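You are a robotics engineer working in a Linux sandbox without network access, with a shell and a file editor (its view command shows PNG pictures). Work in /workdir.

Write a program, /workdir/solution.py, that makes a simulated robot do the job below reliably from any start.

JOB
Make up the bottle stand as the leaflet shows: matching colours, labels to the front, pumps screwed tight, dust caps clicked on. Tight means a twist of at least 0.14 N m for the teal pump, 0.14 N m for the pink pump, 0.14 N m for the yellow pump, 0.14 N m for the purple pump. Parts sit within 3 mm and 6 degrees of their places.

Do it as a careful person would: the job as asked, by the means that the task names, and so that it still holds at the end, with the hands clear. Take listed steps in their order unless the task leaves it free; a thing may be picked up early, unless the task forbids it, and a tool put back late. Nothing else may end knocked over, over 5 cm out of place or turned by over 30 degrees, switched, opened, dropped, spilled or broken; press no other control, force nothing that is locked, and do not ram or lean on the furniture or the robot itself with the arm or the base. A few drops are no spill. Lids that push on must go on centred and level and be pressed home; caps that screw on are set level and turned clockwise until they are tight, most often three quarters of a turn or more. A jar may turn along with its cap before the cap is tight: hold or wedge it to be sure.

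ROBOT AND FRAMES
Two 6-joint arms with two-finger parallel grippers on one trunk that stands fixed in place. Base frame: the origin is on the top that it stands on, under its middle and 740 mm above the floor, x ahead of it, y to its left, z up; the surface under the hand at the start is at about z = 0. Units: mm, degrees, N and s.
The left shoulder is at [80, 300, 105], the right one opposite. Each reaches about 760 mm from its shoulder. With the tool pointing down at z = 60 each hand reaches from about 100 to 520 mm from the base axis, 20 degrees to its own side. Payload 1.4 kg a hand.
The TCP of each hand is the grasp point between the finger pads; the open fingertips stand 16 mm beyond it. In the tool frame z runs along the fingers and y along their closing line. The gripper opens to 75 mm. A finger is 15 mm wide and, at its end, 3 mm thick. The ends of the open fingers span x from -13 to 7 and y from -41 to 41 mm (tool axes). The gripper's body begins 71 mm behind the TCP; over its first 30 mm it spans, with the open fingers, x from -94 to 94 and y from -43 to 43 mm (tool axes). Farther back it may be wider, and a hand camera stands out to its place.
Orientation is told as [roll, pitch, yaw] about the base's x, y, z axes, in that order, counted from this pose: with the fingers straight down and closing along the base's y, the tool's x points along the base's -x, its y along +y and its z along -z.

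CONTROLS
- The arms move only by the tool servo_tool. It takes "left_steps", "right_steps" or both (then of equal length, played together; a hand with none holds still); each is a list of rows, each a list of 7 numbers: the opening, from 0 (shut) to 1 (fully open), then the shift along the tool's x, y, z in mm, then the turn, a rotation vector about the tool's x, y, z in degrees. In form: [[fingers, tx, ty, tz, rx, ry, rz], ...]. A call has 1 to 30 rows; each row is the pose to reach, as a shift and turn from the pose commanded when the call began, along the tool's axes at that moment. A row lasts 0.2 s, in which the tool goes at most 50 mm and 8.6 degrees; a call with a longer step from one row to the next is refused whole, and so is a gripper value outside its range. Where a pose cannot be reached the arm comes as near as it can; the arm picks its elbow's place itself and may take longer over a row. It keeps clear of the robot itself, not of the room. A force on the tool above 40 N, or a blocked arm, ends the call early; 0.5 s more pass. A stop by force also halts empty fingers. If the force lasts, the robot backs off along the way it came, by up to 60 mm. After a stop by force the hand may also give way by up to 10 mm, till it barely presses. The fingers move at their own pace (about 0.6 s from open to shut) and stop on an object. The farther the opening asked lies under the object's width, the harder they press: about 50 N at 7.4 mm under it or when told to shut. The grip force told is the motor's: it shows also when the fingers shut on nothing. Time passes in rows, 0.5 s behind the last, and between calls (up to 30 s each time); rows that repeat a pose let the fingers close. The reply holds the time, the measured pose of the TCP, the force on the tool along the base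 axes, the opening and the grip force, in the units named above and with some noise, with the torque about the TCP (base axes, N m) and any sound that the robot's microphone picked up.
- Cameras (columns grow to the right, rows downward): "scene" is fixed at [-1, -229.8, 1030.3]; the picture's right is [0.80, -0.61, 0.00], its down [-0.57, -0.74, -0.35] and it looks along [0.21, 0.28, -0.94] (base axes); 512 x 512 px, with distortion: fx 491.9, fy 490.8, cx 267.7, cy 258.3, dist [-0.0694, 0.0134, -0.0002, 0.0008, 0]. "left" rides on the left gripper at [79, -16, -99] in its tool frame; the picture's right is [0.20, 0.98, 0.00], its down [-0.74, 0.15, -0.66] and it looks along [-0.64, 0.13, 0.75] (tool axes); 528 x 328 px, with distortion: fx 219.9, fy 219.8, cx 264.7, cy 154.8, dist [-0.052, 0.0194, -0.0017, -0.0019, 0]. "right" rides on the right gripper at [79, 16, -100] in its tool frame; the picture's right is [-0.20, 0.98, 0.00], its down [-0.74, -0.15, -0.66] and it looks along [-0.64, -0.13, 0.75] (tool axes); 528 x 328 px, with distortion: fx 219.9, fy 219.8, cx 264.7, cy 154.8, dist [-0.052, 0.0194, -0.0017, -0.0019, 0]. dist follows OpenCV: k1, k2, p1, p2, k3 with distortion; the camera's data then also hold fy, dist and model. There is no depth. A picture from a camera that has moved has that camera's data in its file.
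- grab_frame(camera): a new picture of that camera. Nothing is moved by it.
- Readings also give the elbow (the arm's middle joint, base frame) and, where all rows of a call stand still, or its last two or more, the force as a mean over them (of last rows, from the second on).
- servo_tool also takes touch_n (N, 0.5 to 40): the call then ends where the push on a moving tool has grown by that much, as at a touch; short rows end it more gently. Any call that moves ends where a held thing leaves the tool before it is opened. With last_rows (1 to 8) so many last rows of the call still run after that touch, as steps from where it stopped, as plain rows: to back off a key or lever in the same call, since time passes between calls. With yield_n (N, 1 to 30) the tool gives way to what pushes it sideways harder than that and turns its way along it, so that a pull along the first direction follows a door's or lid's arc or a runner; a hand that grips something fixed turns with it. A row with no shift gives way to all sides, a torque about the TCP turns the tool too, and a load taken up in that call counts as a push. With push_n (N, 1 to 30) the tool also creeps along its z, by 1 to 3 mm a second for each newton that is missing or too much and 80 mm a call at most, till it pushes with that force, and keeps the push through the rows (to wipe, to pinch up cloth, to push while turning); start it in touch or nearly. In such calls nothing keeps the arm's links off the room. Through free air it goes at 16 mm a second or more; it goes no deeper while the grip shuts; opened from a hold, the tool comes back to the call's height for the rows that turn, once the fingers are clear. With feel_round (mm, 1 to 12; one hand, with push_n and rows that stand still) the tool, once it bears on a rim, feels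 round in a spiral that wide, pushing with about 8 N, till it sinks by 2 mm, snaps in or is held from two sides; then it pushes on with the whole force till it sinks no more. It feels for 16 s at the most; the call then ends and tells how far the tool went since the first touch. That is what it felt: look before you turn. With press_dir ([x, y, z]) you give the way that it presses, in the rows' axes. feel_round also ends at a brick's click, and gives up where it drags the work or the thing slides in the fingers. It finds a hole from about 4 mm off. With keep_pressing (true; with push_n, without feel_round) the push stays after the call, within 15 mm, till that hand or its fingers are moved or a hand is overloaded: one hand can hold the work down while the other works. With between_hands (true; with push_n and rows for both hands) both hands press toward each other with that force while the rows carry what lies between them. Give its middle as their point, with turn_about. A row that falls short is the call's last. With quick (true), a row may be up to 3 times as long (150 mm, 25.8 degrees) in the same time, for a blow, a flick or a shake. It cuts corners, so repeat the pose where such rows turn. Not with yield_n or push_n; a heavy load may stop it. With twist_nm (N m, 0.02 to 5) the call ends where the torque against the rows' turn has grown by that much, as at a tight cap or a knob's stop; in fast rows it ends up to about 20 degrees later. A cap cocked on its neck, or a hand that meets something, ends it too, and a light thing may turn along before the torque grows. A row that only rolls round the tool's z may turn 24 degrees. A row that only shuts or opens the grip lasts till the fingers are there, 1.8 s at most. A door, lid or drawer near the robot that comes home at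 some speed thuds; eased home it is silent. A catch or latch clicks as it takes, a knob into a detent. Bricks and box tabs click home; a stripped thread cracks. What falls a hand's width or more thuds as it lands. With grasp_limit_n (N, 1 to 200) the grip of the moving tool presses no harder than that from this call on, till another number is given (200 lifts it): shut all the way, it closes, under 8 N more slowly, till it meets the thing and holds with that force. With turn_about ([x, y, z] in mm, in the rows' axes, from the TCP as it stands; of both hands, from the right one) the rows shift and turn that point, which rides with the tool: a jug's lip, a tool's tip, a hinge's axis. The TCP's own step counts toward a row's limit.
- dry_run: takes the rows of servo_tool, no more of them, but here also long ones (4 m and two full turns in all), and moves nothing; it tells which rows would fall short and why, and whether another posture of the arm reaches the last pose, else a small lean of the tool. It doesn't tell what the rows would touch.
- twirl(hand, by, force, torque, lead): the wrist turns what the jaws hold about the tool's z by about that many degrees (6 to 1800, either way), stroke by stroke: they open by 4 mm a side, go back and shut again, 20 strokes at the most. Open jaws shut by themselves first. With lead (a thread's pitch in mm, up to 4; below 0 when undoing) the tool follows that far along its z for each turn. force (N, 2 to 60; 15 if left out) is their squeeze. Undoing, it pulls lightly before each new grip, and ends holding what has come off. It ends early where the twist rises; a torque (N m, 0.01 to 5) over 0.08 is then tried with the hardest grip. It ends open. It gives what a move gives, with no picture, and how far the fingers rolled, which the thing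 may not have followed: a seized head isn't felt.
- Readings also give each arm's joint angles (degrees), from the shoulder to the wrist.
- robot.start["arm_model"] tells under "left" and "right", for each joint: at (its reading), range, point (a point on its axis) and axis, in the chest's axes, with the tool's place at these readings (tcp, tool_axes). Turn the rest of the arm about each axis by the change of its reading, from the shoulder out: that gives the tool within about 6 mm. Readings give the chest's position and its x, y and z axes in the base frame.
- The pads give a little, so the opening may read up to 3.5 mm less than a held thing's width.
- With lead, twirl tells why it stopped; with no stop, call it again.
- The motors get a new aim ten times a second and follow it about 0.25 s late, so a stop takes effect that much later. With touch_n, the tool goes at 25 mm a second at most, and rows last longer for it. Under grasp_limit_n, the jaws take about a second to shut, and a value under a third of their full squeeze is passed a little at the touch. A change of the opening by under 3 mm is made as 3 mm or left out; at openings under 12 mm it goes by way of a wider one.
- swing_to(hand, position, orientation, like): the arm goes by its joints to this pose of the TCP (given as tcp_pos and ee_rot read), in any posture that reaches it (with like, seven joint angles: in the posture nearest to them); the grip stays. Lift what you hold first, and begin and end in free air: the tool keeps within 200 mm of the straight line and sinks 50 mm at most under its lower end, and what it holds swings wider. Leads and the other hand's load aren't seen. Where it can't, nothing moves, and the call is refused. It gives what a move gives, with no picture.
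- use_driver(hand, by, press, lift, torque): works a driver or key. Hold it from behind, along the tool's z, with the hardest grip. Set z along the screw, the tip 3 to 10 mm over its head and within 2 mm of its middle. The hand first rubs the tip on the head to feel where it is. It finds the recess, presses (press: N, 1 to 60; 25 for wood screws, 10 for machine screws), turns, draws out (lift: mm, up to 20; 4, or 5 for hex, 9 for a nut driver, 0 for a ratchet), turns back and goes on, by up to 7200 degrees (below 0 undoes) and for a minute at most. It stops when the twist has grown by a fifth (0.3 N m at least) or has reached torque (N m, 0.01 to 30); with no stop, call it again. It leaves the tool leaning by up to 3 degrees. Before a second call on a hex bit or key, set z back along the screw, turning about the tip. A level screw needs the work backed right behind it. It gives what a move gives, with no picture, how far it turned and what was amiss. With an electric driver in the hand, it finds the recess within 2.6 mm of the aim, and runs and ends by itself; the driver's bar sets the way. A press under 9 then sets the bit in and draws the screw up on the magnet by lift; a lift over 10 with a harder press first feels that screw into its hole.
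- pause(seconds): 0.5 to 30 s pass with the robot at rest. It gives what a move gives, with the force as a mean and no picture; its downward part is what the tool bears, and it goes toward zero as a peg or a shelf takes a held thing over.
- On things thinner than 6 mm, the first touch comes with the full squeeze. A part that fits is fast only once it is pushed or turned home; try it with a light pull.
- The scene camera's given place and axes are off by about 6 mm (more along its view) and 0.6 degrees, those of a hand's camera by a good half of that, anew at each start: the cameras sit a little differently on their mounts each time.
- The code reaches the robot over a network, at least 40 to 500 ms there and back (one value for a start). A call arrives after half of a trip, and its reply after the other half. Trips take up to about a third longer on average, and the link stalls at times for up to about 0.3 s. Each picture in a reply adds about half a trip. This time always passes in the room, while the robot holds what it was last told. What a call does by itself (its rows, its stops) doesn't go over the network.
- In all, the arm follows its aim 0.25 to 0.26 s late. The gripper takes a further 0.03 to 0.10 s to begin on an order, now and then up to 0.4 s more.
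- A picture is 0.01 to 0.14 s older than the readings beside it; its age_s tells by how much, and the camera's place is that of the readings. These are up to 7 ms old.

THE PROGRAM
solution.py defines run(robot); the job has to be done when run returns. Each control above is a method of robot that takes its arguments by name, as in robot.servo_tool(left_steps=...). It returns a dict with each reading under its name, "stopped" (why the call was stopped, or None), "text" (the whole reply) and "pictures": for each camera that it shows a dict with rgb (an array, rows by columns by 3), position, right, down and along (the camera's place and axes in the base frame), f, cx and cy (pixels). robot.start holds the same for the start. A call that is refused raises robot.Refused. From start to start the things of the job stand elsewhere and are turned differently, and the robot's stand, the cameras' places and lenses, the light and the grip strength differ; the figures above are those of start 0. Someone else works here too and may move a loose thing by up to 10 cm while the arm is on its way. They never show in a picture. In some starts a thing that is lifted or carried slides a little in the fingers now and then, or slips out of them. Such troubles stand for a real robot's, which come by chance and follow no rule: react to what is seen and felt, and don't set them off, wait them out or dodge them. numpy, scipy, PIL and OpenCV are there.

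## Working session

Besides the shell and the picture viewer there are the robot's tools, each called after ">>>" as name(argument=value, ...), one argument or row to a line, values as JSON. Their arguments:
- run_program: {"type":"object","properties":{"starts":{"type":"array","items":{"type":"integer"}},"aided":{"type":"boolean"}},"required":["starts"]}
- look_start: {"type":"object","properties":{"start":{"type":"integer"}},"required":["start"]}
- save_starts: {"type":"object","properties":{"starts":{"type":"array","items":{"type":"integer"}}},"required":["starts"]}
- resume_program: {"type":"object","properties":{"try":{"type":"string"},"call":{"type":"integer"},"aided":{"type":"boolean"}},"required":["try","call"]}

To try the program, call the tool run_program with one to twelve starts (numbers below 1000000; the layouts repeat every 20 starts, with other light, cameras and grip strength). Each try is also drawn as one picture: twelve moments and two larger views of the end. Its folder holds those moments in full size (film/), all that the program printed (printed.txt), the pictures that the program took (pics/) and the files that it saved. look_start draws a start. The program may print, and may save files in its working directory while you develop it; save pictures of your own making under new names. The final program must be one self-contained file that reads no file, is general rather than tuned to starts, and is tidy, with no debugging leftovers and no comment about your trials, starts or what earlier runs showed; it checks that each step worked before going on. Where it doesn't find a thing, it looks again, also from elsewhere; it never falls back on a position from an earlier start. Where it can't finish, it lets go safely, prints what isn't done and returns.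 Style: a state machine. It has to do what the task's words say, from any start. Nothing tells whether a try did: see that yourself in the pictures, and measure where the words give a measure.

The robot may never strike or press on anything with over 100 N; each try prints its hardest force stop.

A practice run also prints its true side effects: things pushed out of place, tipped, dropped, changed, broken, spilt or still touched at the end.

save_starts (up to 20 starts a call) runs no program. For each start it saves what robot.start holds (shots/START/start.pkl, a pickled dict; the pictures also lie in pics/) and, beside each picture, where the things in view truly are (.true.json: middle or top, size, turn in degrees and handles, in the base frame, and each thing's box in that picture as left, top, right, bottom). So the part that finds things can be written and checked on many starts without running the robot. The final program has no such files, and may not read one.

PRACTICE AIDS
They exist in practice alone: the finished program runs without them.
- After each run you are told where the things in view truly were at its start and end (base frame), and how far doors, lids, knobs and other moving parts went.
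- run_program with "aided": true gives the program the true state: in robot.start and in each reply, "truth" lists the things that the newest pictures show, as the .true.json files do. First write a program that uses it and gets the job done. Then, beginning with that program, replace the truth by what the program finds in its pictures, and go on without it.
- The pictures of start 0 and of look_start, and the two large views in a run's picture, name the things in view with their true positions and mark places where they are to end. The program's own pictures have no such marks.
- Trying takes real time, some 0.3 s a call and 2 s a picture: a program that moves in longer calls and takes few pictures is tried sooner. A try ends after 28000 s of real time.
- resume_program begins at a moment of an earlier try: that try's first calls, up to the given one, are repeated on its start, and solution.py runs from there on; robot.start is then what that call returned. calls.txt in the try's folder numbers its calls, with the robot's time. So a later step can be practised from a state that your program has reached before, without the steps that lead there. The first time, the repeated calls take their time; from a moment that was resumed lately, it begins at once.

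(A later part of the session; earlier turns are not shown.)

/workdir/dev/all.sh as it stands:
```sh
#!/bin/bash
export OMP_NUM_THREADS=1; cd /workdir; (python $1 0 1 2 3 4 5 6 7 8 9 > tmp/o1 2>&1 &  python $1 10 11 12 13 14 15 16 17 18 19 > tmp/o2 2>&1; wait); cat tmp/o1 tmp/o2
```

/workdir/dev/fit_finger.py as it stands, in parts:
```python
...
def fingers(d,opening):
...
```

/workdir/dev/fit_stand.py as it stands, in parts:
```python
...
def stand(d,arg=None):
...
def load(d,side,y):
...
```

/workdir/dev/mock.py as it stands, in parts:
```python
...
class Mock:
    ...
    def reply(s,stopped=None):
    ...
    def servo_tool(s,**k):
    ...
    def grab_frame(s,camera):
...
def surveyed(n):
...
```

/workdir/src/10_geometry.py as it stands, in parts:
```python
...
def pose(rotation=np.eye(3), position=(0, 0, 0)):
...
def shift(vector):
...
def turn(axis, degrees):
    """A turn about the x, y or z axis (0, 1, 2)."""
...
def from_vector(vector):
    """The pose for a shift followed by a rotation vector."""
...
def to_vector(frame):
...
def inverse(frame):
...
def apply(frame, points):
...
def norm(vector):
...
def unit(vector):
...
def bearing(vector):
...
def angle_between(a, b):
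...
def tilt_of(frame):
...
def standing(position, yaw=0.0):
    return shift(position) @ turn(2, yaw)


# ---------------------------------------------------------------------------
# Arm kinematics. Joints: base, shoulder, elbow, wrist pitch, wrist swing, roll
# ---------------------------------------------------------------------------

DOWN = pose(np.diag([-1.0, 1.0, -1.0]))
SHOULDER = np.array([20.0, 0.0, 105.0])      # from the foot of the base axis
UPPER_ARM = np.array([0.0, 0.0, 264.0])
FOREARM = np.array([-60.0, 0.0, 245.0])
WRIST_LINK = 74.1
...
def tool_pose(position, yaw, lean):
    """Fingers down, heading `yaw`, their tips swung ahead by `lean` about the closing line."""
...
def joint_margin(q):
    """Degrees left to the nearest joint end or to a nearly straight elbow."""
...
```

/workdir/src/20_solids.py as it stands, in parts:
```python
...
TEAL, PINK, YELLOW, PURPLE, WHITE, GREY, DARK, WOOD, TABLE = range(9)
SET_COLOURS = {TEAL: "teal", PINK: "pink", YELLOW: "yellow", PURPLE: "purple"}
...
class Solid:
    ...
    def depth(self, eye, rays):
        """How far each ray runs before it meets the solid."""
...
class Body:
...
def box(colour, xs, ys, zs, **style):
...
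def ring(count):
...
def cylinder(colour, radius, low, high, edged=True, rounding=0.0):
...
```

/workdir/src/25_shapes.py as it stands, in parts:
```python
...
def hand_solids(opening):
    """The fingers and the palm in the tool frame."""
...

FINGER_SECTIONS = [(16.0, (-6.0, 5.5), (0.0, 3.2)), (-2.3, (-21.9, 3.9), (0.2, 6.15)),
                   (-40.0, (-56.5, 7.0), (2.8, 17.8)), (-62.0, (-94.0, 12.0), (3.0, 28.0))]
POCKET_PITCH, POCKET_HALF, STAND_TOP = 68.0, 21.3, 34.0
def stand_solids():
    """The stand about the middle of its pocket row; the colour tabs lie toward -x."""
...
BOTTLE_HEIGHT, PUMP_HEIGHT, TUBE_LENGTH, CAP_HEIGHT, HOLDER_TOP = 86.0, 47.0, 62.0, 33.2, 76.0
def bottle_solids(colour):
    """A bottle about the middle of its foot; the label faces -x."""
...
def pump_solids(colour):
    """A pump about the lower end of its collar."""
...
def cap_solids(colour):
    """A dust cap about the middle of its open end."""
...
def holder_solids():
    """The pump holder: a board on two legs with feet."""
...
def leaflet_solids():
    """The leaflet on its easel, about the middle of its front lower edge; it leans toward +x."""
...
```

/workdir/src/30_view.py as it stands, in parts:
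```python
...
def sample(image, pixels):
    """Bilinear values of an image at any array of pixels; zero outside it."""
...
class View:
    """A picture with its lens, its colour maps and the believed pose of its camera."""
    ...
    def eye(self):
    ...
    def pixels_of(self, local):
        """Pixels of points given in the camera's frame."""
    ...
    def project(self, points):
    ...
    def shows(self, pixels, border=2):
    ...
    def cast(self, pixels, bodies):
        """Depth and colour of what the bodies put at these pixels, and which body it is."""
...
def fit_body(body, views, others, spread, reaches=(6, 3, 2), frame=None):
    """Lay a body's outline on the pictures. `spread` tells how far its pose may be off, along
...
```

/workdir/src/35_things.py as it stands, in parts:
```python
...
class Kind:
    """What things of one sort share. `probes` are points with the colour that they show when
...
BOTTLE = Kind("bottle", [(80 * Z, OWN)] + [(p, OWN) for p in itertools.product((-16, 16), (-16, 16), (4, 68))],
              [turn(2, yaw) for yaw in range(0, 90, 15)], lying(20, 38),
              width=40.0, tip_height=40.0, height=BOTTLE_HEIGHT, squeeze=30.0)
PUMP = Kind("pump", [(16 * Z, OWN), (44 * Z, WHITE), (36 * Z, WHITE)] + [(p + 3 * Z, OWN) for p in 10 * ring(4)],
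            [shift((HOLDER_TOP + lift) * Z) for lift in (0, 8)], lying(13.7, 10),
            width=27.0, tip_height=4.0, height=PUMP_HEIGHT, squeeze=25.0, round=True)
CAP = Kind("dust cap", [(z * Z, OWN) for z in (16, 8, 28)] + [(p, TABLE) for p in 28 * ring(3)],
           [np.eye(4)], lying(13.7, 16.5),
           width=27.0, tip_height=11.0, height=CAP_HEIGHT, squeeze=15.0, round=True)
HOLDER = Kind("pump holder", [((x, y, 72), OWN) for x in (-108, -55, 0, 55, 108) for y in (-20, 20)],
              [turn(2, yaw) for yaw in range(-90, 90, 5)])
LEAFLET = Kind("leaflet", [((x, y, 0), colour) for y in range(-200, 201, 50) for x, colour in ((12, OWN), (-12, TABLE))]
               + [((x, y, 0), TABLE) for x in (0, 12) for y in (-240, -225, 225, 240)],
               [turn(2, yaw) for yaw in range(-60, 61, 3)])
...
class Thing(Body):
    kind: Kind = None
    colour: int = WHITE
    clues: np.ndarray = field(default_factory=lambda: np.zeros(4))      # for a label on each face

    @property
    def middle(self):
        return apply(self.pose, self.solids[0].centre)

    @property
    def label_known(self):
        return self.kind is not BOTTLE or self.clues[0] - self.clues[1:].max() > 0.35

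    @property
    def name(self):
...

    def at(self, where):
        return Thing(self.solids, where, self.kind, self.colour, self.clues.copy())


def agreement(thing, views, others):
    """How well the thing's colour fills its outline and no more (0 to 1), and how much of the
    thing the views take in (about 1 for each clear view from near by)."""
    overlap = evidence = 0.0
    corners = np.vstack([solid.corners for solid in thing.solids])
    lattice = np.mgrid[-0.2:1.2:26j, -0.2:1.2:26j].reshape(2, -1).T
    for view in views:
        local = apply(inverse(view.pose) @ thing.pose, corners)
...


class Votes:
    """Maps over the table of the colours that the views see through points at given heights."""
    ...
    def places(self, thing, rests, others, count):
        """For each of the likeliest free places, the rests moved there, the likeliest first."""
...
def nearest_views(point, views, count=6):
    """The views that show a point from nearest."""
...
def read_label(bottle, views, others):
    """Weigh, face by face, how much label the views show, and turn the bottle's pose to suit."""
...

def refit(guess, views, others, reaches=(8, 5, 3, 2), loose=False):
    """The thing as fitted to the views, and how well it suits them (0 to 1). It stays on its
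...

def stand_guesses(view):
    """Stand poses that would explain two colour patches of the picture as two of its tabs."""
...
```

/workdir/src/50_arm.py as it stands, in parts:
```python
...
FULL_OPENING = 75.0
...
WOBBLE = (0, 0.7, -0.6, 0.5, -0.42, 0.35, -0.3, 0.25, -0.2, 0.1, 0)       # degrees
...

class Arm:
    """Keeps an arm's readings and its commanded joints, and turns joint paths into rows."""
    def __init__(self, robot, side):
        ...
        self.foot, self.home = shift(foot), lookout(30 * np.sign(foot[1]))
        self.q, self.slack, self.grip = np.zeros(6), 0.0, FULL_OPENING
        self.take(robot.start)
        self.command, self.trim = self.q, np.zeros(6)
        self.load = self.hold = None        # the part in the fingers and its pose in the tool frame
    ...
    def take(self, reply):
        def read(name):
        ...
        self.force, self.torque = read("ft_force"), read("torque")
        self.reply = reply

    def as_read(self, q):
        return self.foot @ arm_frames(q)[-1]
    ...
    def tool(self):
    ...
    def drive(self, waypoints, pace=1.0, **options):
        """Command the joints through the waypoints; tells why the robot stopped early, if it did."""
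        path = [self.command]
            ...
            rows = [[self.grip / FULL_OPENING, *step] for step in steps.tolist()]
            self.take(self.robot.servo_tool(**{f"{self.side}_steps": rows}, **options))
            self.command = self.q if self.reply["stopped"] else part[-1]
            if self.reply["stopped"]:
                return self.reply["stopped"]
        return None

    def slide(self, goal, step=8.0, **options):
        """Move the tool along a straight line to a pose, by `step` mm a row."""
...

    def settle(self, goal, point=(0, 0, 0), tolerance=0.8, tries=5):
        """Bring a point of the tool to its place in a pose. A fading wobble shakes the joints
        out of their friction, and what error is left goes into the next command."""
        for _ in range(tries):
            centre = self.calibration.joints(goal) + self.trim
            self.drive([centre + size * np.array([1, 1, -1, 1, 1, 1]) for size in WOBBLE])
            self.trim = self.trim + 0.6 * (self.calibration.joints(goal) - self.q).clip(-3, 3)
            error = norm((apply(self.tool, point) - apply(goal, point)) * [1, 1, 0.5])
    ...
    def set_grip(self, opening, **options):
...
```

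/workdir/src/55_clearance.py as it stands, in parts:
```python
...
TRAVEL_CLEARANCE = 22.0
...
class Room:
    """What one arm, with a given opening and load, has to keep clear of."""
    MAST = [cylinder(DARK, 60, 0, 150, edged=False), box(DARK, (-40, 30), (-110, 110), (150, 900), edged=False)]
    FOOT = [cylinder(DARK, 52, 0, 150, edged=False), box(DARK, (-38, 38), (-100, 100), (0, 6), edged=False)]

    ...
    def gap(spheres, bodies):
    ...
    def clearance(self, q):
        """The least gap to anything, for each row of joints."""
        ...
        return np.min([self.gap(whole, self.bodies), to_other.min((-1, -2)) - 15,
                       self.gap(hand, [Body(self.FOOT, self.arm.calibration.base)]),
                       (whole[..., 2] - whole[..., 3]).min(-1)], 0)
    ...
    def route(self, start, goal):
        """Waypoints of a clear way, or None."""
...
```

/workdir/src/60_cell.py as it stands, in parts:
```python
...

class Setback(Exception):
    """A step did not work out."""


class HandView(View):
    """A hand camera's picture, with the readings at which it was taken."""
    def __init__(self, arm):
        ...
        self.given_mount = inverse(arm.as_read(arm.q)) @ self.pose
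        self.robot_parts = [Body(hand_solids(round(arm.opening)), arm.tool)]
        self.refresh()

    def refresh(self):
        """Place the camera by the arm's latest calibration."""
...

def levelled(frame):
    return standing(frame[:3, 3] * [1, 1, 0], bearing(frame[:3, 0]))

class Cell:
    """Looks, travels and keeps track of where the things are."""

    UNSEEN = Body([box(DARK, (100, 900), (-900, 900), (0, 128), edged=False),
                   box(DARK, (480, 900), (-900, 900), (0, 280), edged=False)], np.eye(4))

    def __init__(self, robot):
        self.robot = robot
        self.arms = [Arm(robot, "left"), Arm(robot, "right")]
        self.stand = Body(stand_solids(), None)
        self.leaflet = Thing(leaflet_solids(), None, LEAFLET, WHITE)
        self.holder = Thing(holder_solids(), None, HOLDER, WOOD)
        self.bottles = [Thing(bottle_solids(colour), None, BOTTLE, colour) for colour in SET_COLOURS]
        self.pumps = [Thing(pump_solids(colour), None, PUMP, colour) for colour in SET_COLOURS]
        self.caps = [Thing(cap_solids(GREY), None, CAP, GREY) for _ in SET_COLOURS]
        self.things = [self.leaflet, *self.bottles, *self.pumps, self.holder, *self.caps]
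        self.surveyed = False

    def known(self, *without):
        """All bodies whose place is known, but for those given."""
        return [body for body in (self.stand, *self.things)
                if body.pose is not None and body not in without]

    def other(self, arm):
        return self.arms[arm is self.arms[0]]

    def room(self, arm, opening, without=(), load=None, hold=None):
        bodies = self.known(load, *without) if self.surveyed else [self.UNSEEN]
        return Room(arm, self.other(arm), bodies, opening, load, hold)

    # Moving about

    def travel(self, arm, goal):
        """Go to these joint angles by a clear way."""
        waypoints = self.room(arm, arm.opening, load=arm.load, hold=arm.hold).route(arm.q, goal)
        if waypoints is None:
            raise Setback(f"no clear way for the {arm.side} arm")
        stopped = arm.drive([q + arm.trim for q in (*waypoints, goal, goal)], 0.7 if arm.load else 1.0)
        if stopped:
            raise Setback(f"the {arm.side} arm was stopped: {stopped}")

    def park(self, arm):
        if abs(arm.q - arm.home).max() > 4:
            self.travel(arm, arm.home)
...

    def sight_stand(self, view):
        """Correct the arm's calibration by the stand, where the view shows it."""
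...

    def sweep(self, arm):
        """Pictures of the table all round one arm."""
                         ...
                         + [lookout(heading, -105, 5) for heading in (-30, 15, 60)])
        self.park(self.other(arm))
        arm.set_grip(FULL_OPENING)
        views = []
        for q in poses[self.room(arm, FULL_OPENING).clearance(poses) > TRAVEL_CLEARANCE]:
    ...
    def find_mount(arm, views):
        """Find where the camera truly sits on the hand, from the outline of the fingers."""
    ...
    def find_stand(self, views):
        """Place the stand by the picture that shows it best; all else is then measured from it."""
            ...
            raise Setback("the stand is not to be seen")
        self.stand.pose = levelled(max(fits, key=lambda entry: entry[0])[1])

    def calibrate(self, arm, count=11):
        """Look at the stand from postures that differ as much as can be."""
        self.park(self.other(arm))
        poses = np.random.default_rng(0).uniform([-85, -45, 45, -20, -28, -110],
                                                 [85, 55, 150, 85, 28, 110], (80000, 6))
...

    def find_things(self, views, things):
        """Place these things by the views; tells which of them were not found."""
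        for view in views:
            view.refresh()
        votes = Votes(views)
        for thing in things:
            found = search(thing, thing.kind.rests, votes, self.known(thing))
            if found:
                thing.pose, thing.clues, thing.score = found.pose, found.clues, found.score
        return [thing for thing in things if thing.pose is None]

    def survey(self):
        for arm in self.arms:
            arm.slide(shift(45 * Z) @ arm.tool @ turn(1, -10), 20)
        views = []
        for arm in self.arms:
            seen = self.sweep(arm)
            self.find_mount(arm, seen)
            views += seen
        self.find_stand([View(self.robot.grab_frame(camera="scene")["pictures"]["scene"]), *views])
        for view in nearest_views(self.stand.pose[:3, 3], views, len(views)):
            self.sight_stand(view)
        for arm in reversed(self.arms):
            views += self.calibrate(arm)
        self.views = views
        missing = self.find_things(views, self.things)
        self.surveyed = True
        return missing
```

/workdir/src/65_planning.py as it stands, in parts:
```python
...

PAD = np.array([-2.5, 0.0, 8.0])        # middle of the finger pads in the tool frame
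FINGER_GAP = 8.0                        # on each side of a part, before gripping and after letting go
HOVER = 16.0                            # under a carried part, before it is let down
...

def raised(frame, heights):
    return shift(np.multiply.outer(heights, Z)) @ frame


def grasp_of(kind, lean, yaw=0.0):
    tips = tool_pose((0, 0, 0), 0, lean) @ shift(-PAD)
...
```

View /workdir/tmp/a.png

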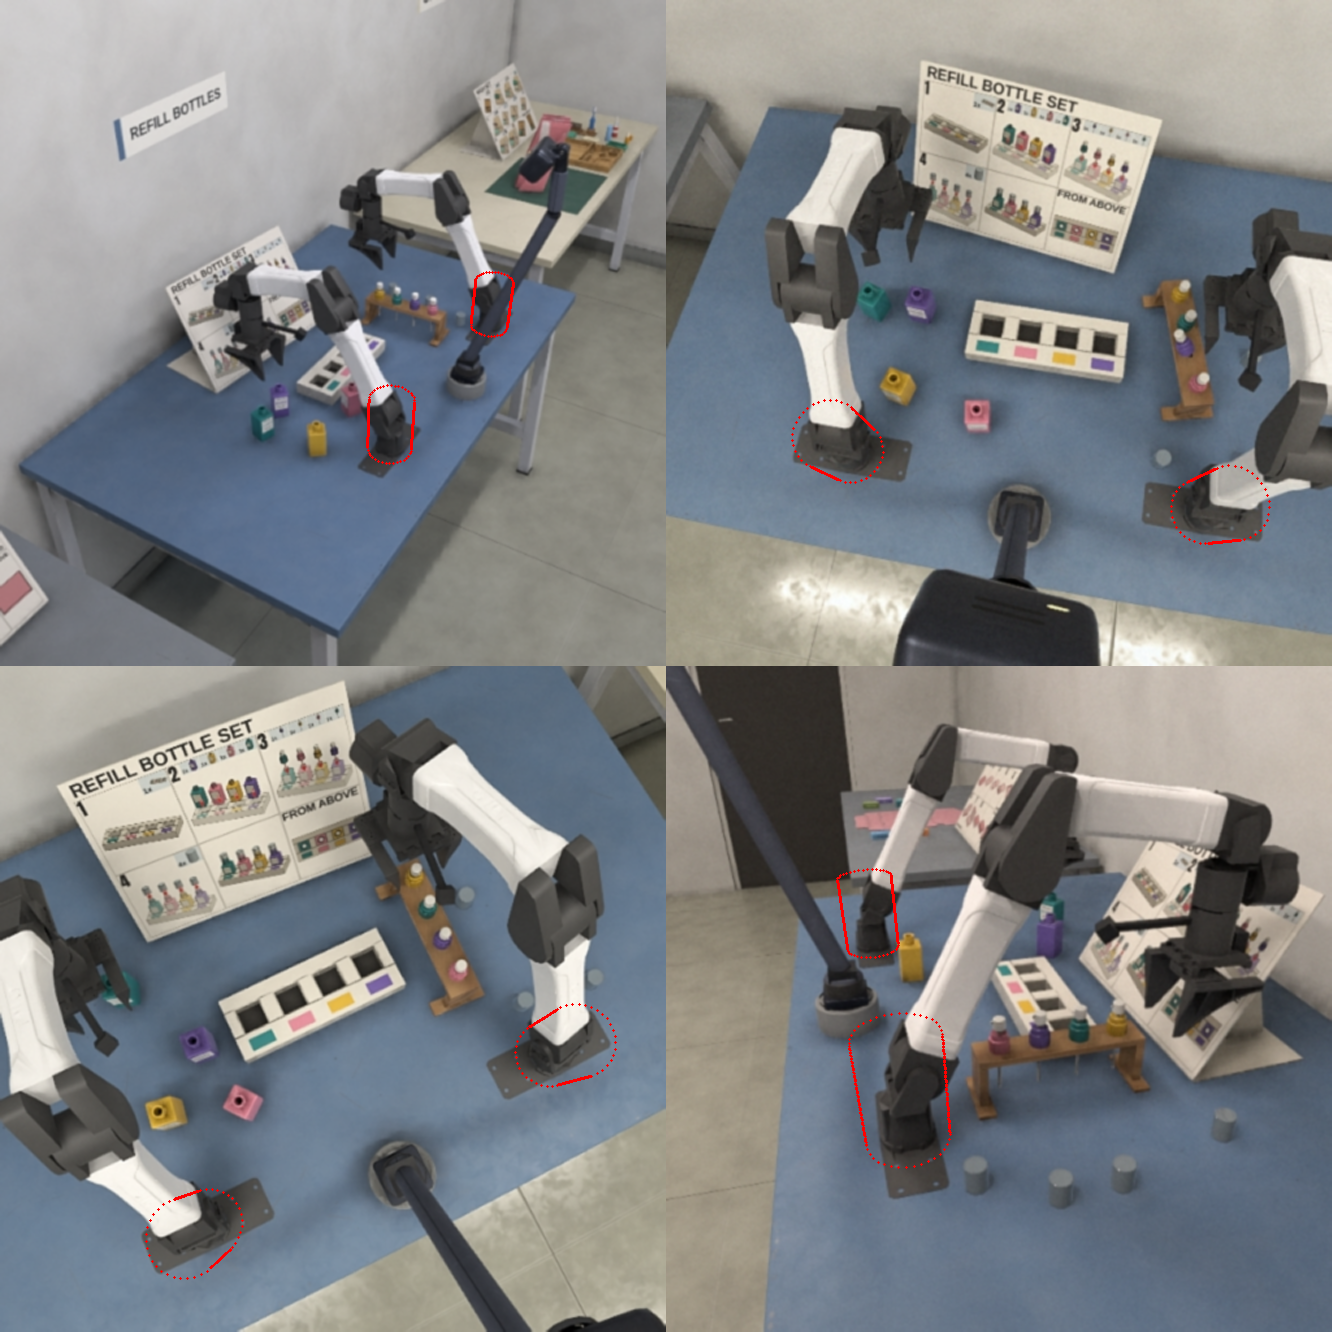

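```bash
cd /workdir; cat > dev/t18.py <<'E'
from mock import *
def bare(thing,view,others):
    corners = np.vstack([s.corners for s in thing.solids]); lattice = np.mgrid[0:1:20j, 0:1:20j].reshape(2, -1).T
    local = apply(inverse(view.pose) @ thing.pose, corners); o = view.pixels_of(local); px = o.min(0) + lattice * np.ptp(o, axis=0); px=px[view.shows(px)]
    if local[:,2].min()<20 or not len(px) or norm(local).mean()>380: return None
    own=view.cast(px,[thing,*others,*view.robot_parts])[2]==0
    if own.sum()<120: return None
    return (sample(view.colours[TABLE],px[own])/255).mean()
R={}
for n in map(int,sys.argv[1:]):
    c,views,true=surveyed(n)
    for t,p in zip(c.things,pickle.load(open(f'/workdir/tmp/found{n}.pkl','rb'))): t.pose=p
    for t in c.things[1:]:
        t.clues[0]=1
        for v in views:
            b=bare(t,v,c.known(t))
            if b is not None:
                R.setdefault(t.kind.name+' bare',[]).append(b)
                if norm(v.eye-t.middle)<290 and v.shows(v.project(t.middle[None]),35)[0]:
                    R.setdefault(t.kind.name+' score',[]).append(refit(t,[v],c.known(t))[1]); R.setdefault(t.kind.name+' off',[]).append(refit(t.at(shift(25*ring(12)[np.random.randint(12)])@t.pose),[v],c.known(t))[1])
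for k,v in R.items(): print(k,len(v),np.percentile(v,[0,1,5,50,95,99,100]))
E
dev/all.sh dev/t18.py
```

```text
bottle bare 360 [0.   0.   0.   0.01 0.07 0.09 0.12]
bottle score 52 [0.54 0.56 0.66 0.86 0.9  0.91 0.92]
bottle off 52 [0.14 0.14 0.16 0.24 0.35 0.39 0.42]
pump bare 534 [0.   0.   0.   0.   0.01 0.02 0.05]
pump score 246 [0.6  0.64 0.69 0.83 0.89 0.91 0.92]
pump off 246 [0.   0.   0.04 0.14 0.37 0.47 0.49]
pump holder bare 4 [0. 0. 0. 0. 0. 0. 0.]
pump holder score 3 [0.83 0.83 0.83 0.87 0.87 0.87 0.87]
pump holder off 3 [0.21 0.22 0.22 0.24 0.39 0.4  0.41]
dust cap bare 261 [0.07 0.1  0.12 0.23 0.51 0.64 0.73]
dust cap score 21 [0.5  0.51 0.53 0.74 0.81 0.81 0.81]
dust cap off 21 [0.02 0.02 0.02 0.05 0.09 0.18 0.2 ]
bottle bare 430 [0.   0.   0.   0.01 0.07 0.08 0.1 ]
bottle score 62 [0.55 0.59 0.64 0.84 0.91 0.91 0.92]
bottle off 62 [0.11 0.12 0.13 0.24 0.34 0.39 0.42]
pump bare 474 [0.   0.   0.   0.   0.01 0.02 0.03]
pump score 237 [0.6  0.66 0.7  0.83 0.88 0.9  0.91]
pump off 237 [0.   0.   0.03 0.15 0.39 0.44 0.46]
pump holder bare 5 [0.   0.   0.   0.   0.01 0.01 0.01]
pump holder score 5 [0.83 0.83 0.83 0.84 0.85 0.85 0.85]
pump holder off 5 [0.16 0.16 0.16 0.2  0.22 0.22 0.22]
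dust cap bare 237 [0.04 0.06 0.1  0.22 0.48 0.56 0.6 ]
dust cap score 13 [0.63 0.63 0.64 0.71 0.78 0.81 0.82]
dust cap off 13 [0.02 0.02 0.02 0.05 0.46 0.48 0.48]
```

```bash
cd /workdir; python - <<'E'
p='src/35_things.py'; s=open(p).read()
s=s.replace('''    clues: np.ndarray = field(default_factory=lambda: np.zeros(4))      # for a label on each face
''','''    clues: np.ndarray = field(default_factory=lambda: np.zeros(4))      # for a label on each face
    lost: bool = True           # its pose, if any, is only where it was last seen
''')
a=s.index('def agreement'); b=s.index('class Votes')
s=s[:a]+'''def patch(thing, view, others):
    """Pixels on and round a thing, with the colour and the body (0: the thing) due at each."""
    corners = np.vstack([solid.corners for solid in thing.solids])
    local = apply(inverse(view.pose) @ thing.pose, corners)
    outline = view.pixels_of(local)
    pixels = outline.min(0) + np.mgrid[-0.2:1.2:26j, -0.2:1.2:26j].reshape(2, -1).T * np.ptp(outline, axis=0)
    pixels = pixels[view.shows(pixels) & (local[:, 2].min() > 20)]
    return pixels, *view.cast(pixels, [thing, *others, *view.robot_parts])[1:]


def agreement(thing, views, others):
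    """How well the thing's colour fills its outline and no more (0 to 1)."""
    overlap = evidence = 0.0
    for view in views:
        pixels, colour, owner = patch(thing, view, others)
        seen = sample(view.colours[thing.colour], pixels) / 255
        due = (owner == 0) & (colour == thing.colour)
        weight = (owner == 0).sum() / 250 * min(1, 250 / norm(view.eye - thing.middle)) ** 2
        overlap += weight * seen[due].sum() / (due.sum() + seen[(owner <= 0) & ~due].sum() + 1)
        evidence += weight
    return overlap / (evidence + 0.02)


def shown_gone(thing, view, others):
    """Whether a view from near by has bare table where the thing should be."""
    pixels, _, owner = patch(thing, view, others)
    if (owner == 0).sum() < 100 or norm(view.eye - thing.middle) > 400:
        return False
    bare = sample(view.colours[TABLE], pixels[owner == 0]).mean() / 255
    return bare > (0.85 if thing.kind is CAP else 0.3)


'''+s[b:]
a=s.index('def refit'); b=s.index('def stand_guesses')
s=s[:a]+'''LEVEL, LOOSE = (5, 5, 0.3, 0, 0, 12), (5, 5, 4, 3, 3, 12)      # how freely a fit may move a thing
FAR_REACHES = (12, 8, 5, 3, 3)
FAIR, GOOD = 0.48, 0.72


def refit(guess, views, others, spread=LEVEL, reaches=(8, 5, 3, 2)):
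    """How well the thing suits the views (0 to 1), and the thing as fitted to them."""
    plain = Body(guess.solids if guess.label_known else guess.solids[:-1], guess.pose)
    fit = fit_body(plain, views, others, spread, reaches, shift(guess.middle))
    found = guess.at(fit.pose)
    if found.kind is BOTTLE:
        read_label(found, views, others)
    filled = 1.0 if found.kind is LEAFLET else agreement(found, views, others)
    return np.sqrt(fit.support * filled), found


def best_fit(guesses, views, others, spread):
    """The best of the fits from several first guesses; the first good one will do."""
    best = 0.0, None
    for guess in guesses:
        result = refit(guess, nearest_views(guess.middle, views), others, spread, FAR_REACHES)
        best = max(best, result, key=lambda entry: entry[0])
        if best[0] > GOOD:
            break
    return best


def search(thing, votes, others):
    """The thing in the pose in which the views show it best, or None."""
    kind, best = thing.kind, (FAIR, None)
    trials = [(kind.rests, LOOSE if kind is PUMP else LEVEL)]
    if kind.fallen:
        trials += [(shift(height * Z) @ rests, LOOSE) for height, rests in (
            (0, kind.fallen), (STAND_TOP, kind.fallen), (STAND_TOP, kind.rests), (HOLDER_TOP, kind.fallen))]
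    for rests, spread in trials:
        guesses = (Thing(thing.solids, guess, kind, thing.colour)
                   for place in votes.places(thing, rests, others, 3) for guess in place[:3])
        score, found = best_fit(guesses, votes.views, others, spread)
        best = max(best, (score, found), key=lambda entry: entry[0])
        if best[0] > 0.6:
            break
    return best[1]


'''+s[b:]
s=s.replace("tip_height=4.0, height=PUMP","tip_height=5.0, height=PUMP")
open(p,'w').write(s)

p='src/50_arm.py'; s=open(p).read()
s=s.replace("""        self.q, self.slack, self.grip = np.zeros(6), 0.0, FULL_OPENING
""","""        self.q, self.slack, self.grip = np.zeros(6), 0.0, FULL_OPENING
        self.sounds = ""
""").replace("""        self.reply = reply

""","""        self.sounds += str(reply.get("heard") or "")

""")
s=s.replace('''            self.take(self.robot.servo_tool(**{f"{self.side}_steps": rows}, **options))
            self.command = self.q if self.reply["stopped"] else part[-1]
            if self.reply["stopped"]:
                return self.reply["stopped"]
        return None
''','''            reply = self.robot.servo_tool(**{f"{self.side}_steps": rows}, **options)
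            self.take(reply)
            self.command = part[-1]
            if reply["stopped"]:
                self.command, self.trim = self.q, np.zeros(6)
                raise Setback(f"the {self.side} arm was stopped ({reply['stopped']})")
''').replace('''"""Command the joints through the waypoints; tells why the robot stopped early, if it did."""''','''"""Command the joints through the waypoints."""''')
a=s.index("    def slide"); b=s.index("    def settle")
s=s[:a]+'''    def follow(self, tools):
        """Command the tool through these poses."""
        self.drive(self.calibration.joints(tools) + self.trim)

    def slide(self, goal, step=8.0):
        """Move the tool along a straight line to a pose, by `step` mm a row."""
        start = self.calibration.tool(self.command - self.trim)
        way = to_vector(inverse(start) @ goal)
        shares = np.linspace(0, 1, int(max(norm(way[:3]), 3 * norm(way[3:])) / step) + 2)[1:]
        self.follow(start @ from_vector(shares[:, None] * way))

    def wobble(self, goal):
        """Come to a pose in a fading wobble, which shakes the joints out of their friction."""
        centre = self.calibration.joints(goal) + self.trim
        self.drive([centre + size * np.array([1, 1, -1, 1, 1, 1]) for size in WOBBLE])

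'''+s[b:]
a=s.index("    def settle"); b=s.index("            self.trim = self.trim +")
s=s[:a]+'''    def settle(self, goal, point=(0, 0, 0), tolerance=0.8, tries=5):
        """Bring a point of the tool to its place in a pose, trimming the command by what error is left."""
        for _ in range(tries):
            self.wobble(goal)
'''+s[b:]
s=s.replace('''class Arm:''','''class Setback(Exception):
    """A step did not work out."""


class Arm:''')
open(p,'w').write(s)

p='src/55_clearance.py'; s=open(p).read()
s=s.replace("FOOT = [cylinder(DARK, 52, 0, 150, edged=False), box(","FOOT = [cylinder(DARK, 40, 0, 70, edged=False), cylinder(DARK, 50, 70, 135, edged=False),\n            box(")
s=s.replace("""self.gap(hand, [Body(self.FOOT, self.arm.calibration.base)]),""","""self.gap(hand, [Body(self.FOOT, self.arm.calibration.base)]) + 8,""")
open(p,'w').write(s)

p='src/60_cell.py'; s=open(p).read()
s=s.replace('''class Setback(Exception):
    """A step did not work out."""


''','')
s=s.replace('''        self.robot_parts = [Body(hand_solids(round(arm.opening)), arm.tool)]
''','''        self.robot_parts = [Body(hand_solids(round(arm.opening)), arm.tool)]
        self.sighted = False
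''').replace("        self.sighted = False\n","")
a=s.index("    UNSEEN = "); b=s.index("    def sight_stand")
s=s[:a]+'''    UNSEEN = Body([box(DARK, (100, 900), (-900, 900), (0, 128), edged=False),
                   box(DARK, (480, 900), (-900, 900), (0, 280), edged=False)], np.eye(4))

    def __init__(self, robot):
        self.robot = robot
        self.arms = [Arm(robot, "left"), Arm(robot, "right")]
        self.stand = Thing(stand_solids(), None, STAND, WHITE)
        self.leaflet = Thing(leaflet_solids(), None, LEAFLET, WHITE)
        self.holder = Thing(holder_solids(), None, HOLDER, WOOD)
        self.bottles = [Thing(bottle_solids(colour), None, BOTTLE, colour) for colour in SET_COLOURS]
        self.pumps = [Thing(pump_solids(colour), None, PUMP, colour) for colour in SET_COLOURS]
        self.caps = [Thing(cap_solids(GREY), None, CAP, GREY) for _ in SET_COLOURS]
        self.things = [self.leaflet, *self.bottles, *self.pumps, self.holder, *self.caps]
        self.surveyed = False

    def known(self, *without):
        """All things at rest whose place is known, but for those given."""
        without += tuple(arm.load for arm in self.arms)
        return [thing for thing in (self.stand, *self.things) if not thing.lost and thing not in without]

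    def other(self, arm):
        return self.arms[arm is self.arms[0]]

    def room(self, arm, opening, without=(), load=None, hold=None):
        bodies = self.known(*without) if self.surveyed else [self.UNSEEN]
        return Room(arm, self.other(arm), bodies, opening, load, hold)

    # Moving about

    def move(self, arm, goal):
        room = self.room(arm, max(arm.opening, arm.grip), load=arm.load, hold=arm.hold)
        waypoints = room.route(arm.q, goal)
        if waypoints is None:
            raise Setback(f"no clear way for the {arm.side} arm")
        arm.drive([q + arm.trim for q in (*waypoints, goal, goal)], 0.7 if arm.load else 1.0)

    def park(self, arm):
        if abs(arm.q - arm.home).max() > 4:
            self.move(arm, arm.home)

    def travel(self, arm, goal):
        """Take one arm to these joint angles by a clear way, with the other one parked."""
        self.park(self.other(arm))
        self.move(arm, goal)

    # Looking

    def look(self, arm):
        """Take a picture, and note by it how the load sits and where the hand is."""
        view = HandView(arm)
        if arm.load:
            self.sight_load(view)
        self.sight_stand(view)
        return view

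    @staticmethod
    def sight_load(view):
        """Find how the part sits in the fingers."""
        arm, best = view.arm, None
        pads = view.tool @ shift(PAD)
        for slid, turned in itertools.product((0, 6, 12, -6), (0, 12, -12)):
            guess = pads @ shift(slid * Z) @ turn(1, turned) @ shift(-PAD) @ arm.hold
            fit = fit_body(arm.load.at(guess), [view], [], (3, 1, 3, 0.7, 4, 1), (10, 6, 3, 2), pads)
            best = fit if best is None or fit.support > best.support + 0.05 else best
            if best.support > 0.6:
                break
        arm.hold = inverse(view.tool) @ best.pose
        view.robot_parts.append(arm.load.at(best.pose))
        view.load_fit = best

'''+s[b:]
a=s.index("    def sweep"); b=s.index("    def sweep")
s=s[:a]+'''    def viewpoint(self, arm, thing, side):
        """The cost and the joints of a near, free sight of a thing from the bearing `side`."""
        sights = unit(np.array([(0, -0.35, 1), (0, 0, 1), (0.55, -0.35, 1), (-0.55, -0.35, 1)]))
        targets = apply(arm.calibration.mount, np.vstack([way * sights for way in (170, 215, 270, 340, 420)]))
        turns = tool_pose((0, 0, 0), *np.mgrid[0:360:20, -12:25:12].reshape(2, -1))
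        tools = (shift(thing.middle) @ turns[:, None] @ shift(-targets)).reshape(-1, 4, 4)
        joints = arm.calibration.joints(tools)
        ways = apply(tools, arm.calibration.mount[:3, 3]) - thing.middle
        cost = (norm(ways) / 70 + angle_between(ways, apply(turn(2, side), (1, 0, 1.2))) / 12
                + abs(joints - arm.q).max(1) / 200)
        cost[(joint_margin(joints) < 2) | (tools[:, 2, 3] < 125)] = np.inf
        for other in self.known(thing):
            origin, rays = apply(inverse(other.pose), thing.middle), unit(ways) @ other.pose[:3, :3]
            cost += 3 * np.any([solid.depth(origin, rays) < norm(ways) for solid in other.solids], 0)
        best = np.argsort(cost)[:120]
        cost = cost[best] + np.where(
            self.room(arm, FULL_OPENING).clearance(joints[best]) > TRAVEL_CLEARANCE, 0, np.inf)
        return cost.min(), joints[best[cost.argmin()]]

    def look_from(self, thing, side):
        """A close look at a thing from about that bearing, by whichever arm suits."""
        options = [(*self.viewpoint(arm, thing, side), arm) for arm in self.arms]
        cost, joints, arm = min(options, key=lambda option: option[0])
        if not np.isfinite(cost):
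            raise Setback(f"no hand can get a look at the {thing.name}")
        arm.grip = FULL_OPENING
        self.travel(arm, joints)
        return self.look(arm)

    def note_changes(self, view):
        """Count as lost the things that the view no longer has in their places."""
        gone = [thing for thing in self.known(self.stand, self.leaflet)
                if shown_gone(thing, view, self.known(thing))]
        for thing in gone:
            thing.lost = True
        return gone

    def examine(self, thing):
        """Look closely at where a thing is believed to be, from several sides, and place it anew."""
        thing.lost, others = True, self.known(thing)
        views = [self.look_from(thing, side) for side in (115, 180, 245)]
        score, found = best_fit([Thing(thing.solids, thing.pose, thing.kind, thing.colour)], views, others, LOOSE)
        if score < 0.6:
            found = search(thing, Votes(views), others)
        if found is not None:
            thing.take_place_of(found)

    def find_again(self, thing):
        """Look for a lost thing where it was, and then all over the table."""
        if thing.pose is not None:
            self.examine(thing)
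        views = []
        for arm in self.arms[::1 if thing.kind is BOTTLE else -1]:
            if thing.lost:
                views += self.sweep(arm)
                self.find_things(views, [thing])
                if not thing.lost and thing.kind.fallen:
                    self.examine(thing)

'''+s[b:]
s=s.replace("""        self.park(self.other(arm))
        arm.set_grip(FULL_OPENING)
""","""        arm.grip = FULL_OPENING
""").replace("""        self.park(self.other(arm))
        poses = np.random""","""        poses = np.random""")
a=s.index("    def find_things"); 
s=s[:a]+'''    def find_things(self, views, things):
        for view in views:
            view.refresh()
        votes = Votes(views)
        for thing in things:
            found = search(thing, votes, self.known(thing))
            if found is not None:
                thing.take_place_of(found)

    def survey(self):
        """Calibrate both arms on the stand and find all things."""
        for arm in self.arms:
            arm.slide(shift(45 * Z) @ arm.tool @ turn(1, -10), 20)
        views = []
        for arm in self.arms:
            seen = self.sweep(arm)
            self.find_mount(arm, seen)
            views += seen
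        self.find_stand([View(self.robot.grab_frame(camera="scene")["pictures"]["scene"]), *views])
        for view in nearest_views(self.stand.middle, views, len(views)):
            self.sight_stand(view)
        for arm in reversed(self.arms):
            views += self.calibrate(arm)
        self.find_things(views, self.things)
        self.surveyed = True


'''
s=s.replace("""        self.stand.pose = levelled(max(fits, key=lambda entry: entry[0])[1])
""","""        self.stand.pose, self.stand.lost = levelled(max(fits, key=lambda entry: entry[0])[1]), False
""")
a=s.index("def levelled"); b=s.index("class Cell"); s=s[:a]+s[b:]
open(p,'w').write(s)

p='src/10_geometry.py'; s=open(p).read()
s=s.replace('''    return shift(position) @ turn(2, yaw)

''','''    return shift(position) @ turn(2, yaw)


def levelled(frame, height=0.0):
    return standing([*frame[:2, 3], height], bearing(frame[:3, 0]))


def raised(frame, heights):
    return shift(np.multiply.outer(heights, Z)) @ frame

''',1)
open(p,'w').write(s)
p='src/35_things.py'; s=open(p).read()
s=s.replace('''self.clues.copy())
''','''self.clues.copy())

    def take_place_of(self, found):
        """Adopt a fitted pose; one that is all but upright is taken as upright."""
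        self.pose, self.clues, self.lost = found.pose, found.clues, False
        if tilt_of(self.pose) < 5:
            centre, height = self.solids[0].centre, self.pose[2, 3]
            upright = standing(found.middle, bearing(self.pose[:3, 0])) @ shift(-centre)
            self.pose = levelled(upright, height if height > 6 else 0.0)
''')
s=s.replace('''HOLDER = Kind(''','''STAND = Kind("stand", [], [])
HOLDER = Kind(''')
open(p,'w').write(s)
p='src/25_shapes.py'; s=open(p).read()
s=s.replace('''FINGER_SECTIONS = [''','''PAD = np.array([-2.5, 0.0, 8.0])        # middle of the finger pads in the tool frame
FINGER_SECTIONS = [''')
open(p,'w').write(s)
p='src/65_planning.py'; s=open(p).read()
s=s.replace("PAD = np.array([-2.5, 0.0, 8.0])        # middle of the finger pads in the tool frame\n","")
s=s.replace('''def raised(frame, heights):
    return shift(np.multiply.outer(heights, Z)) @ frame


''','')
open(p,'w').write(s)
E
grep -n "sight_stand" -A16 src/60_cell.py | sed -n 20,45p >/dev/null
```

```text
(no output)
```

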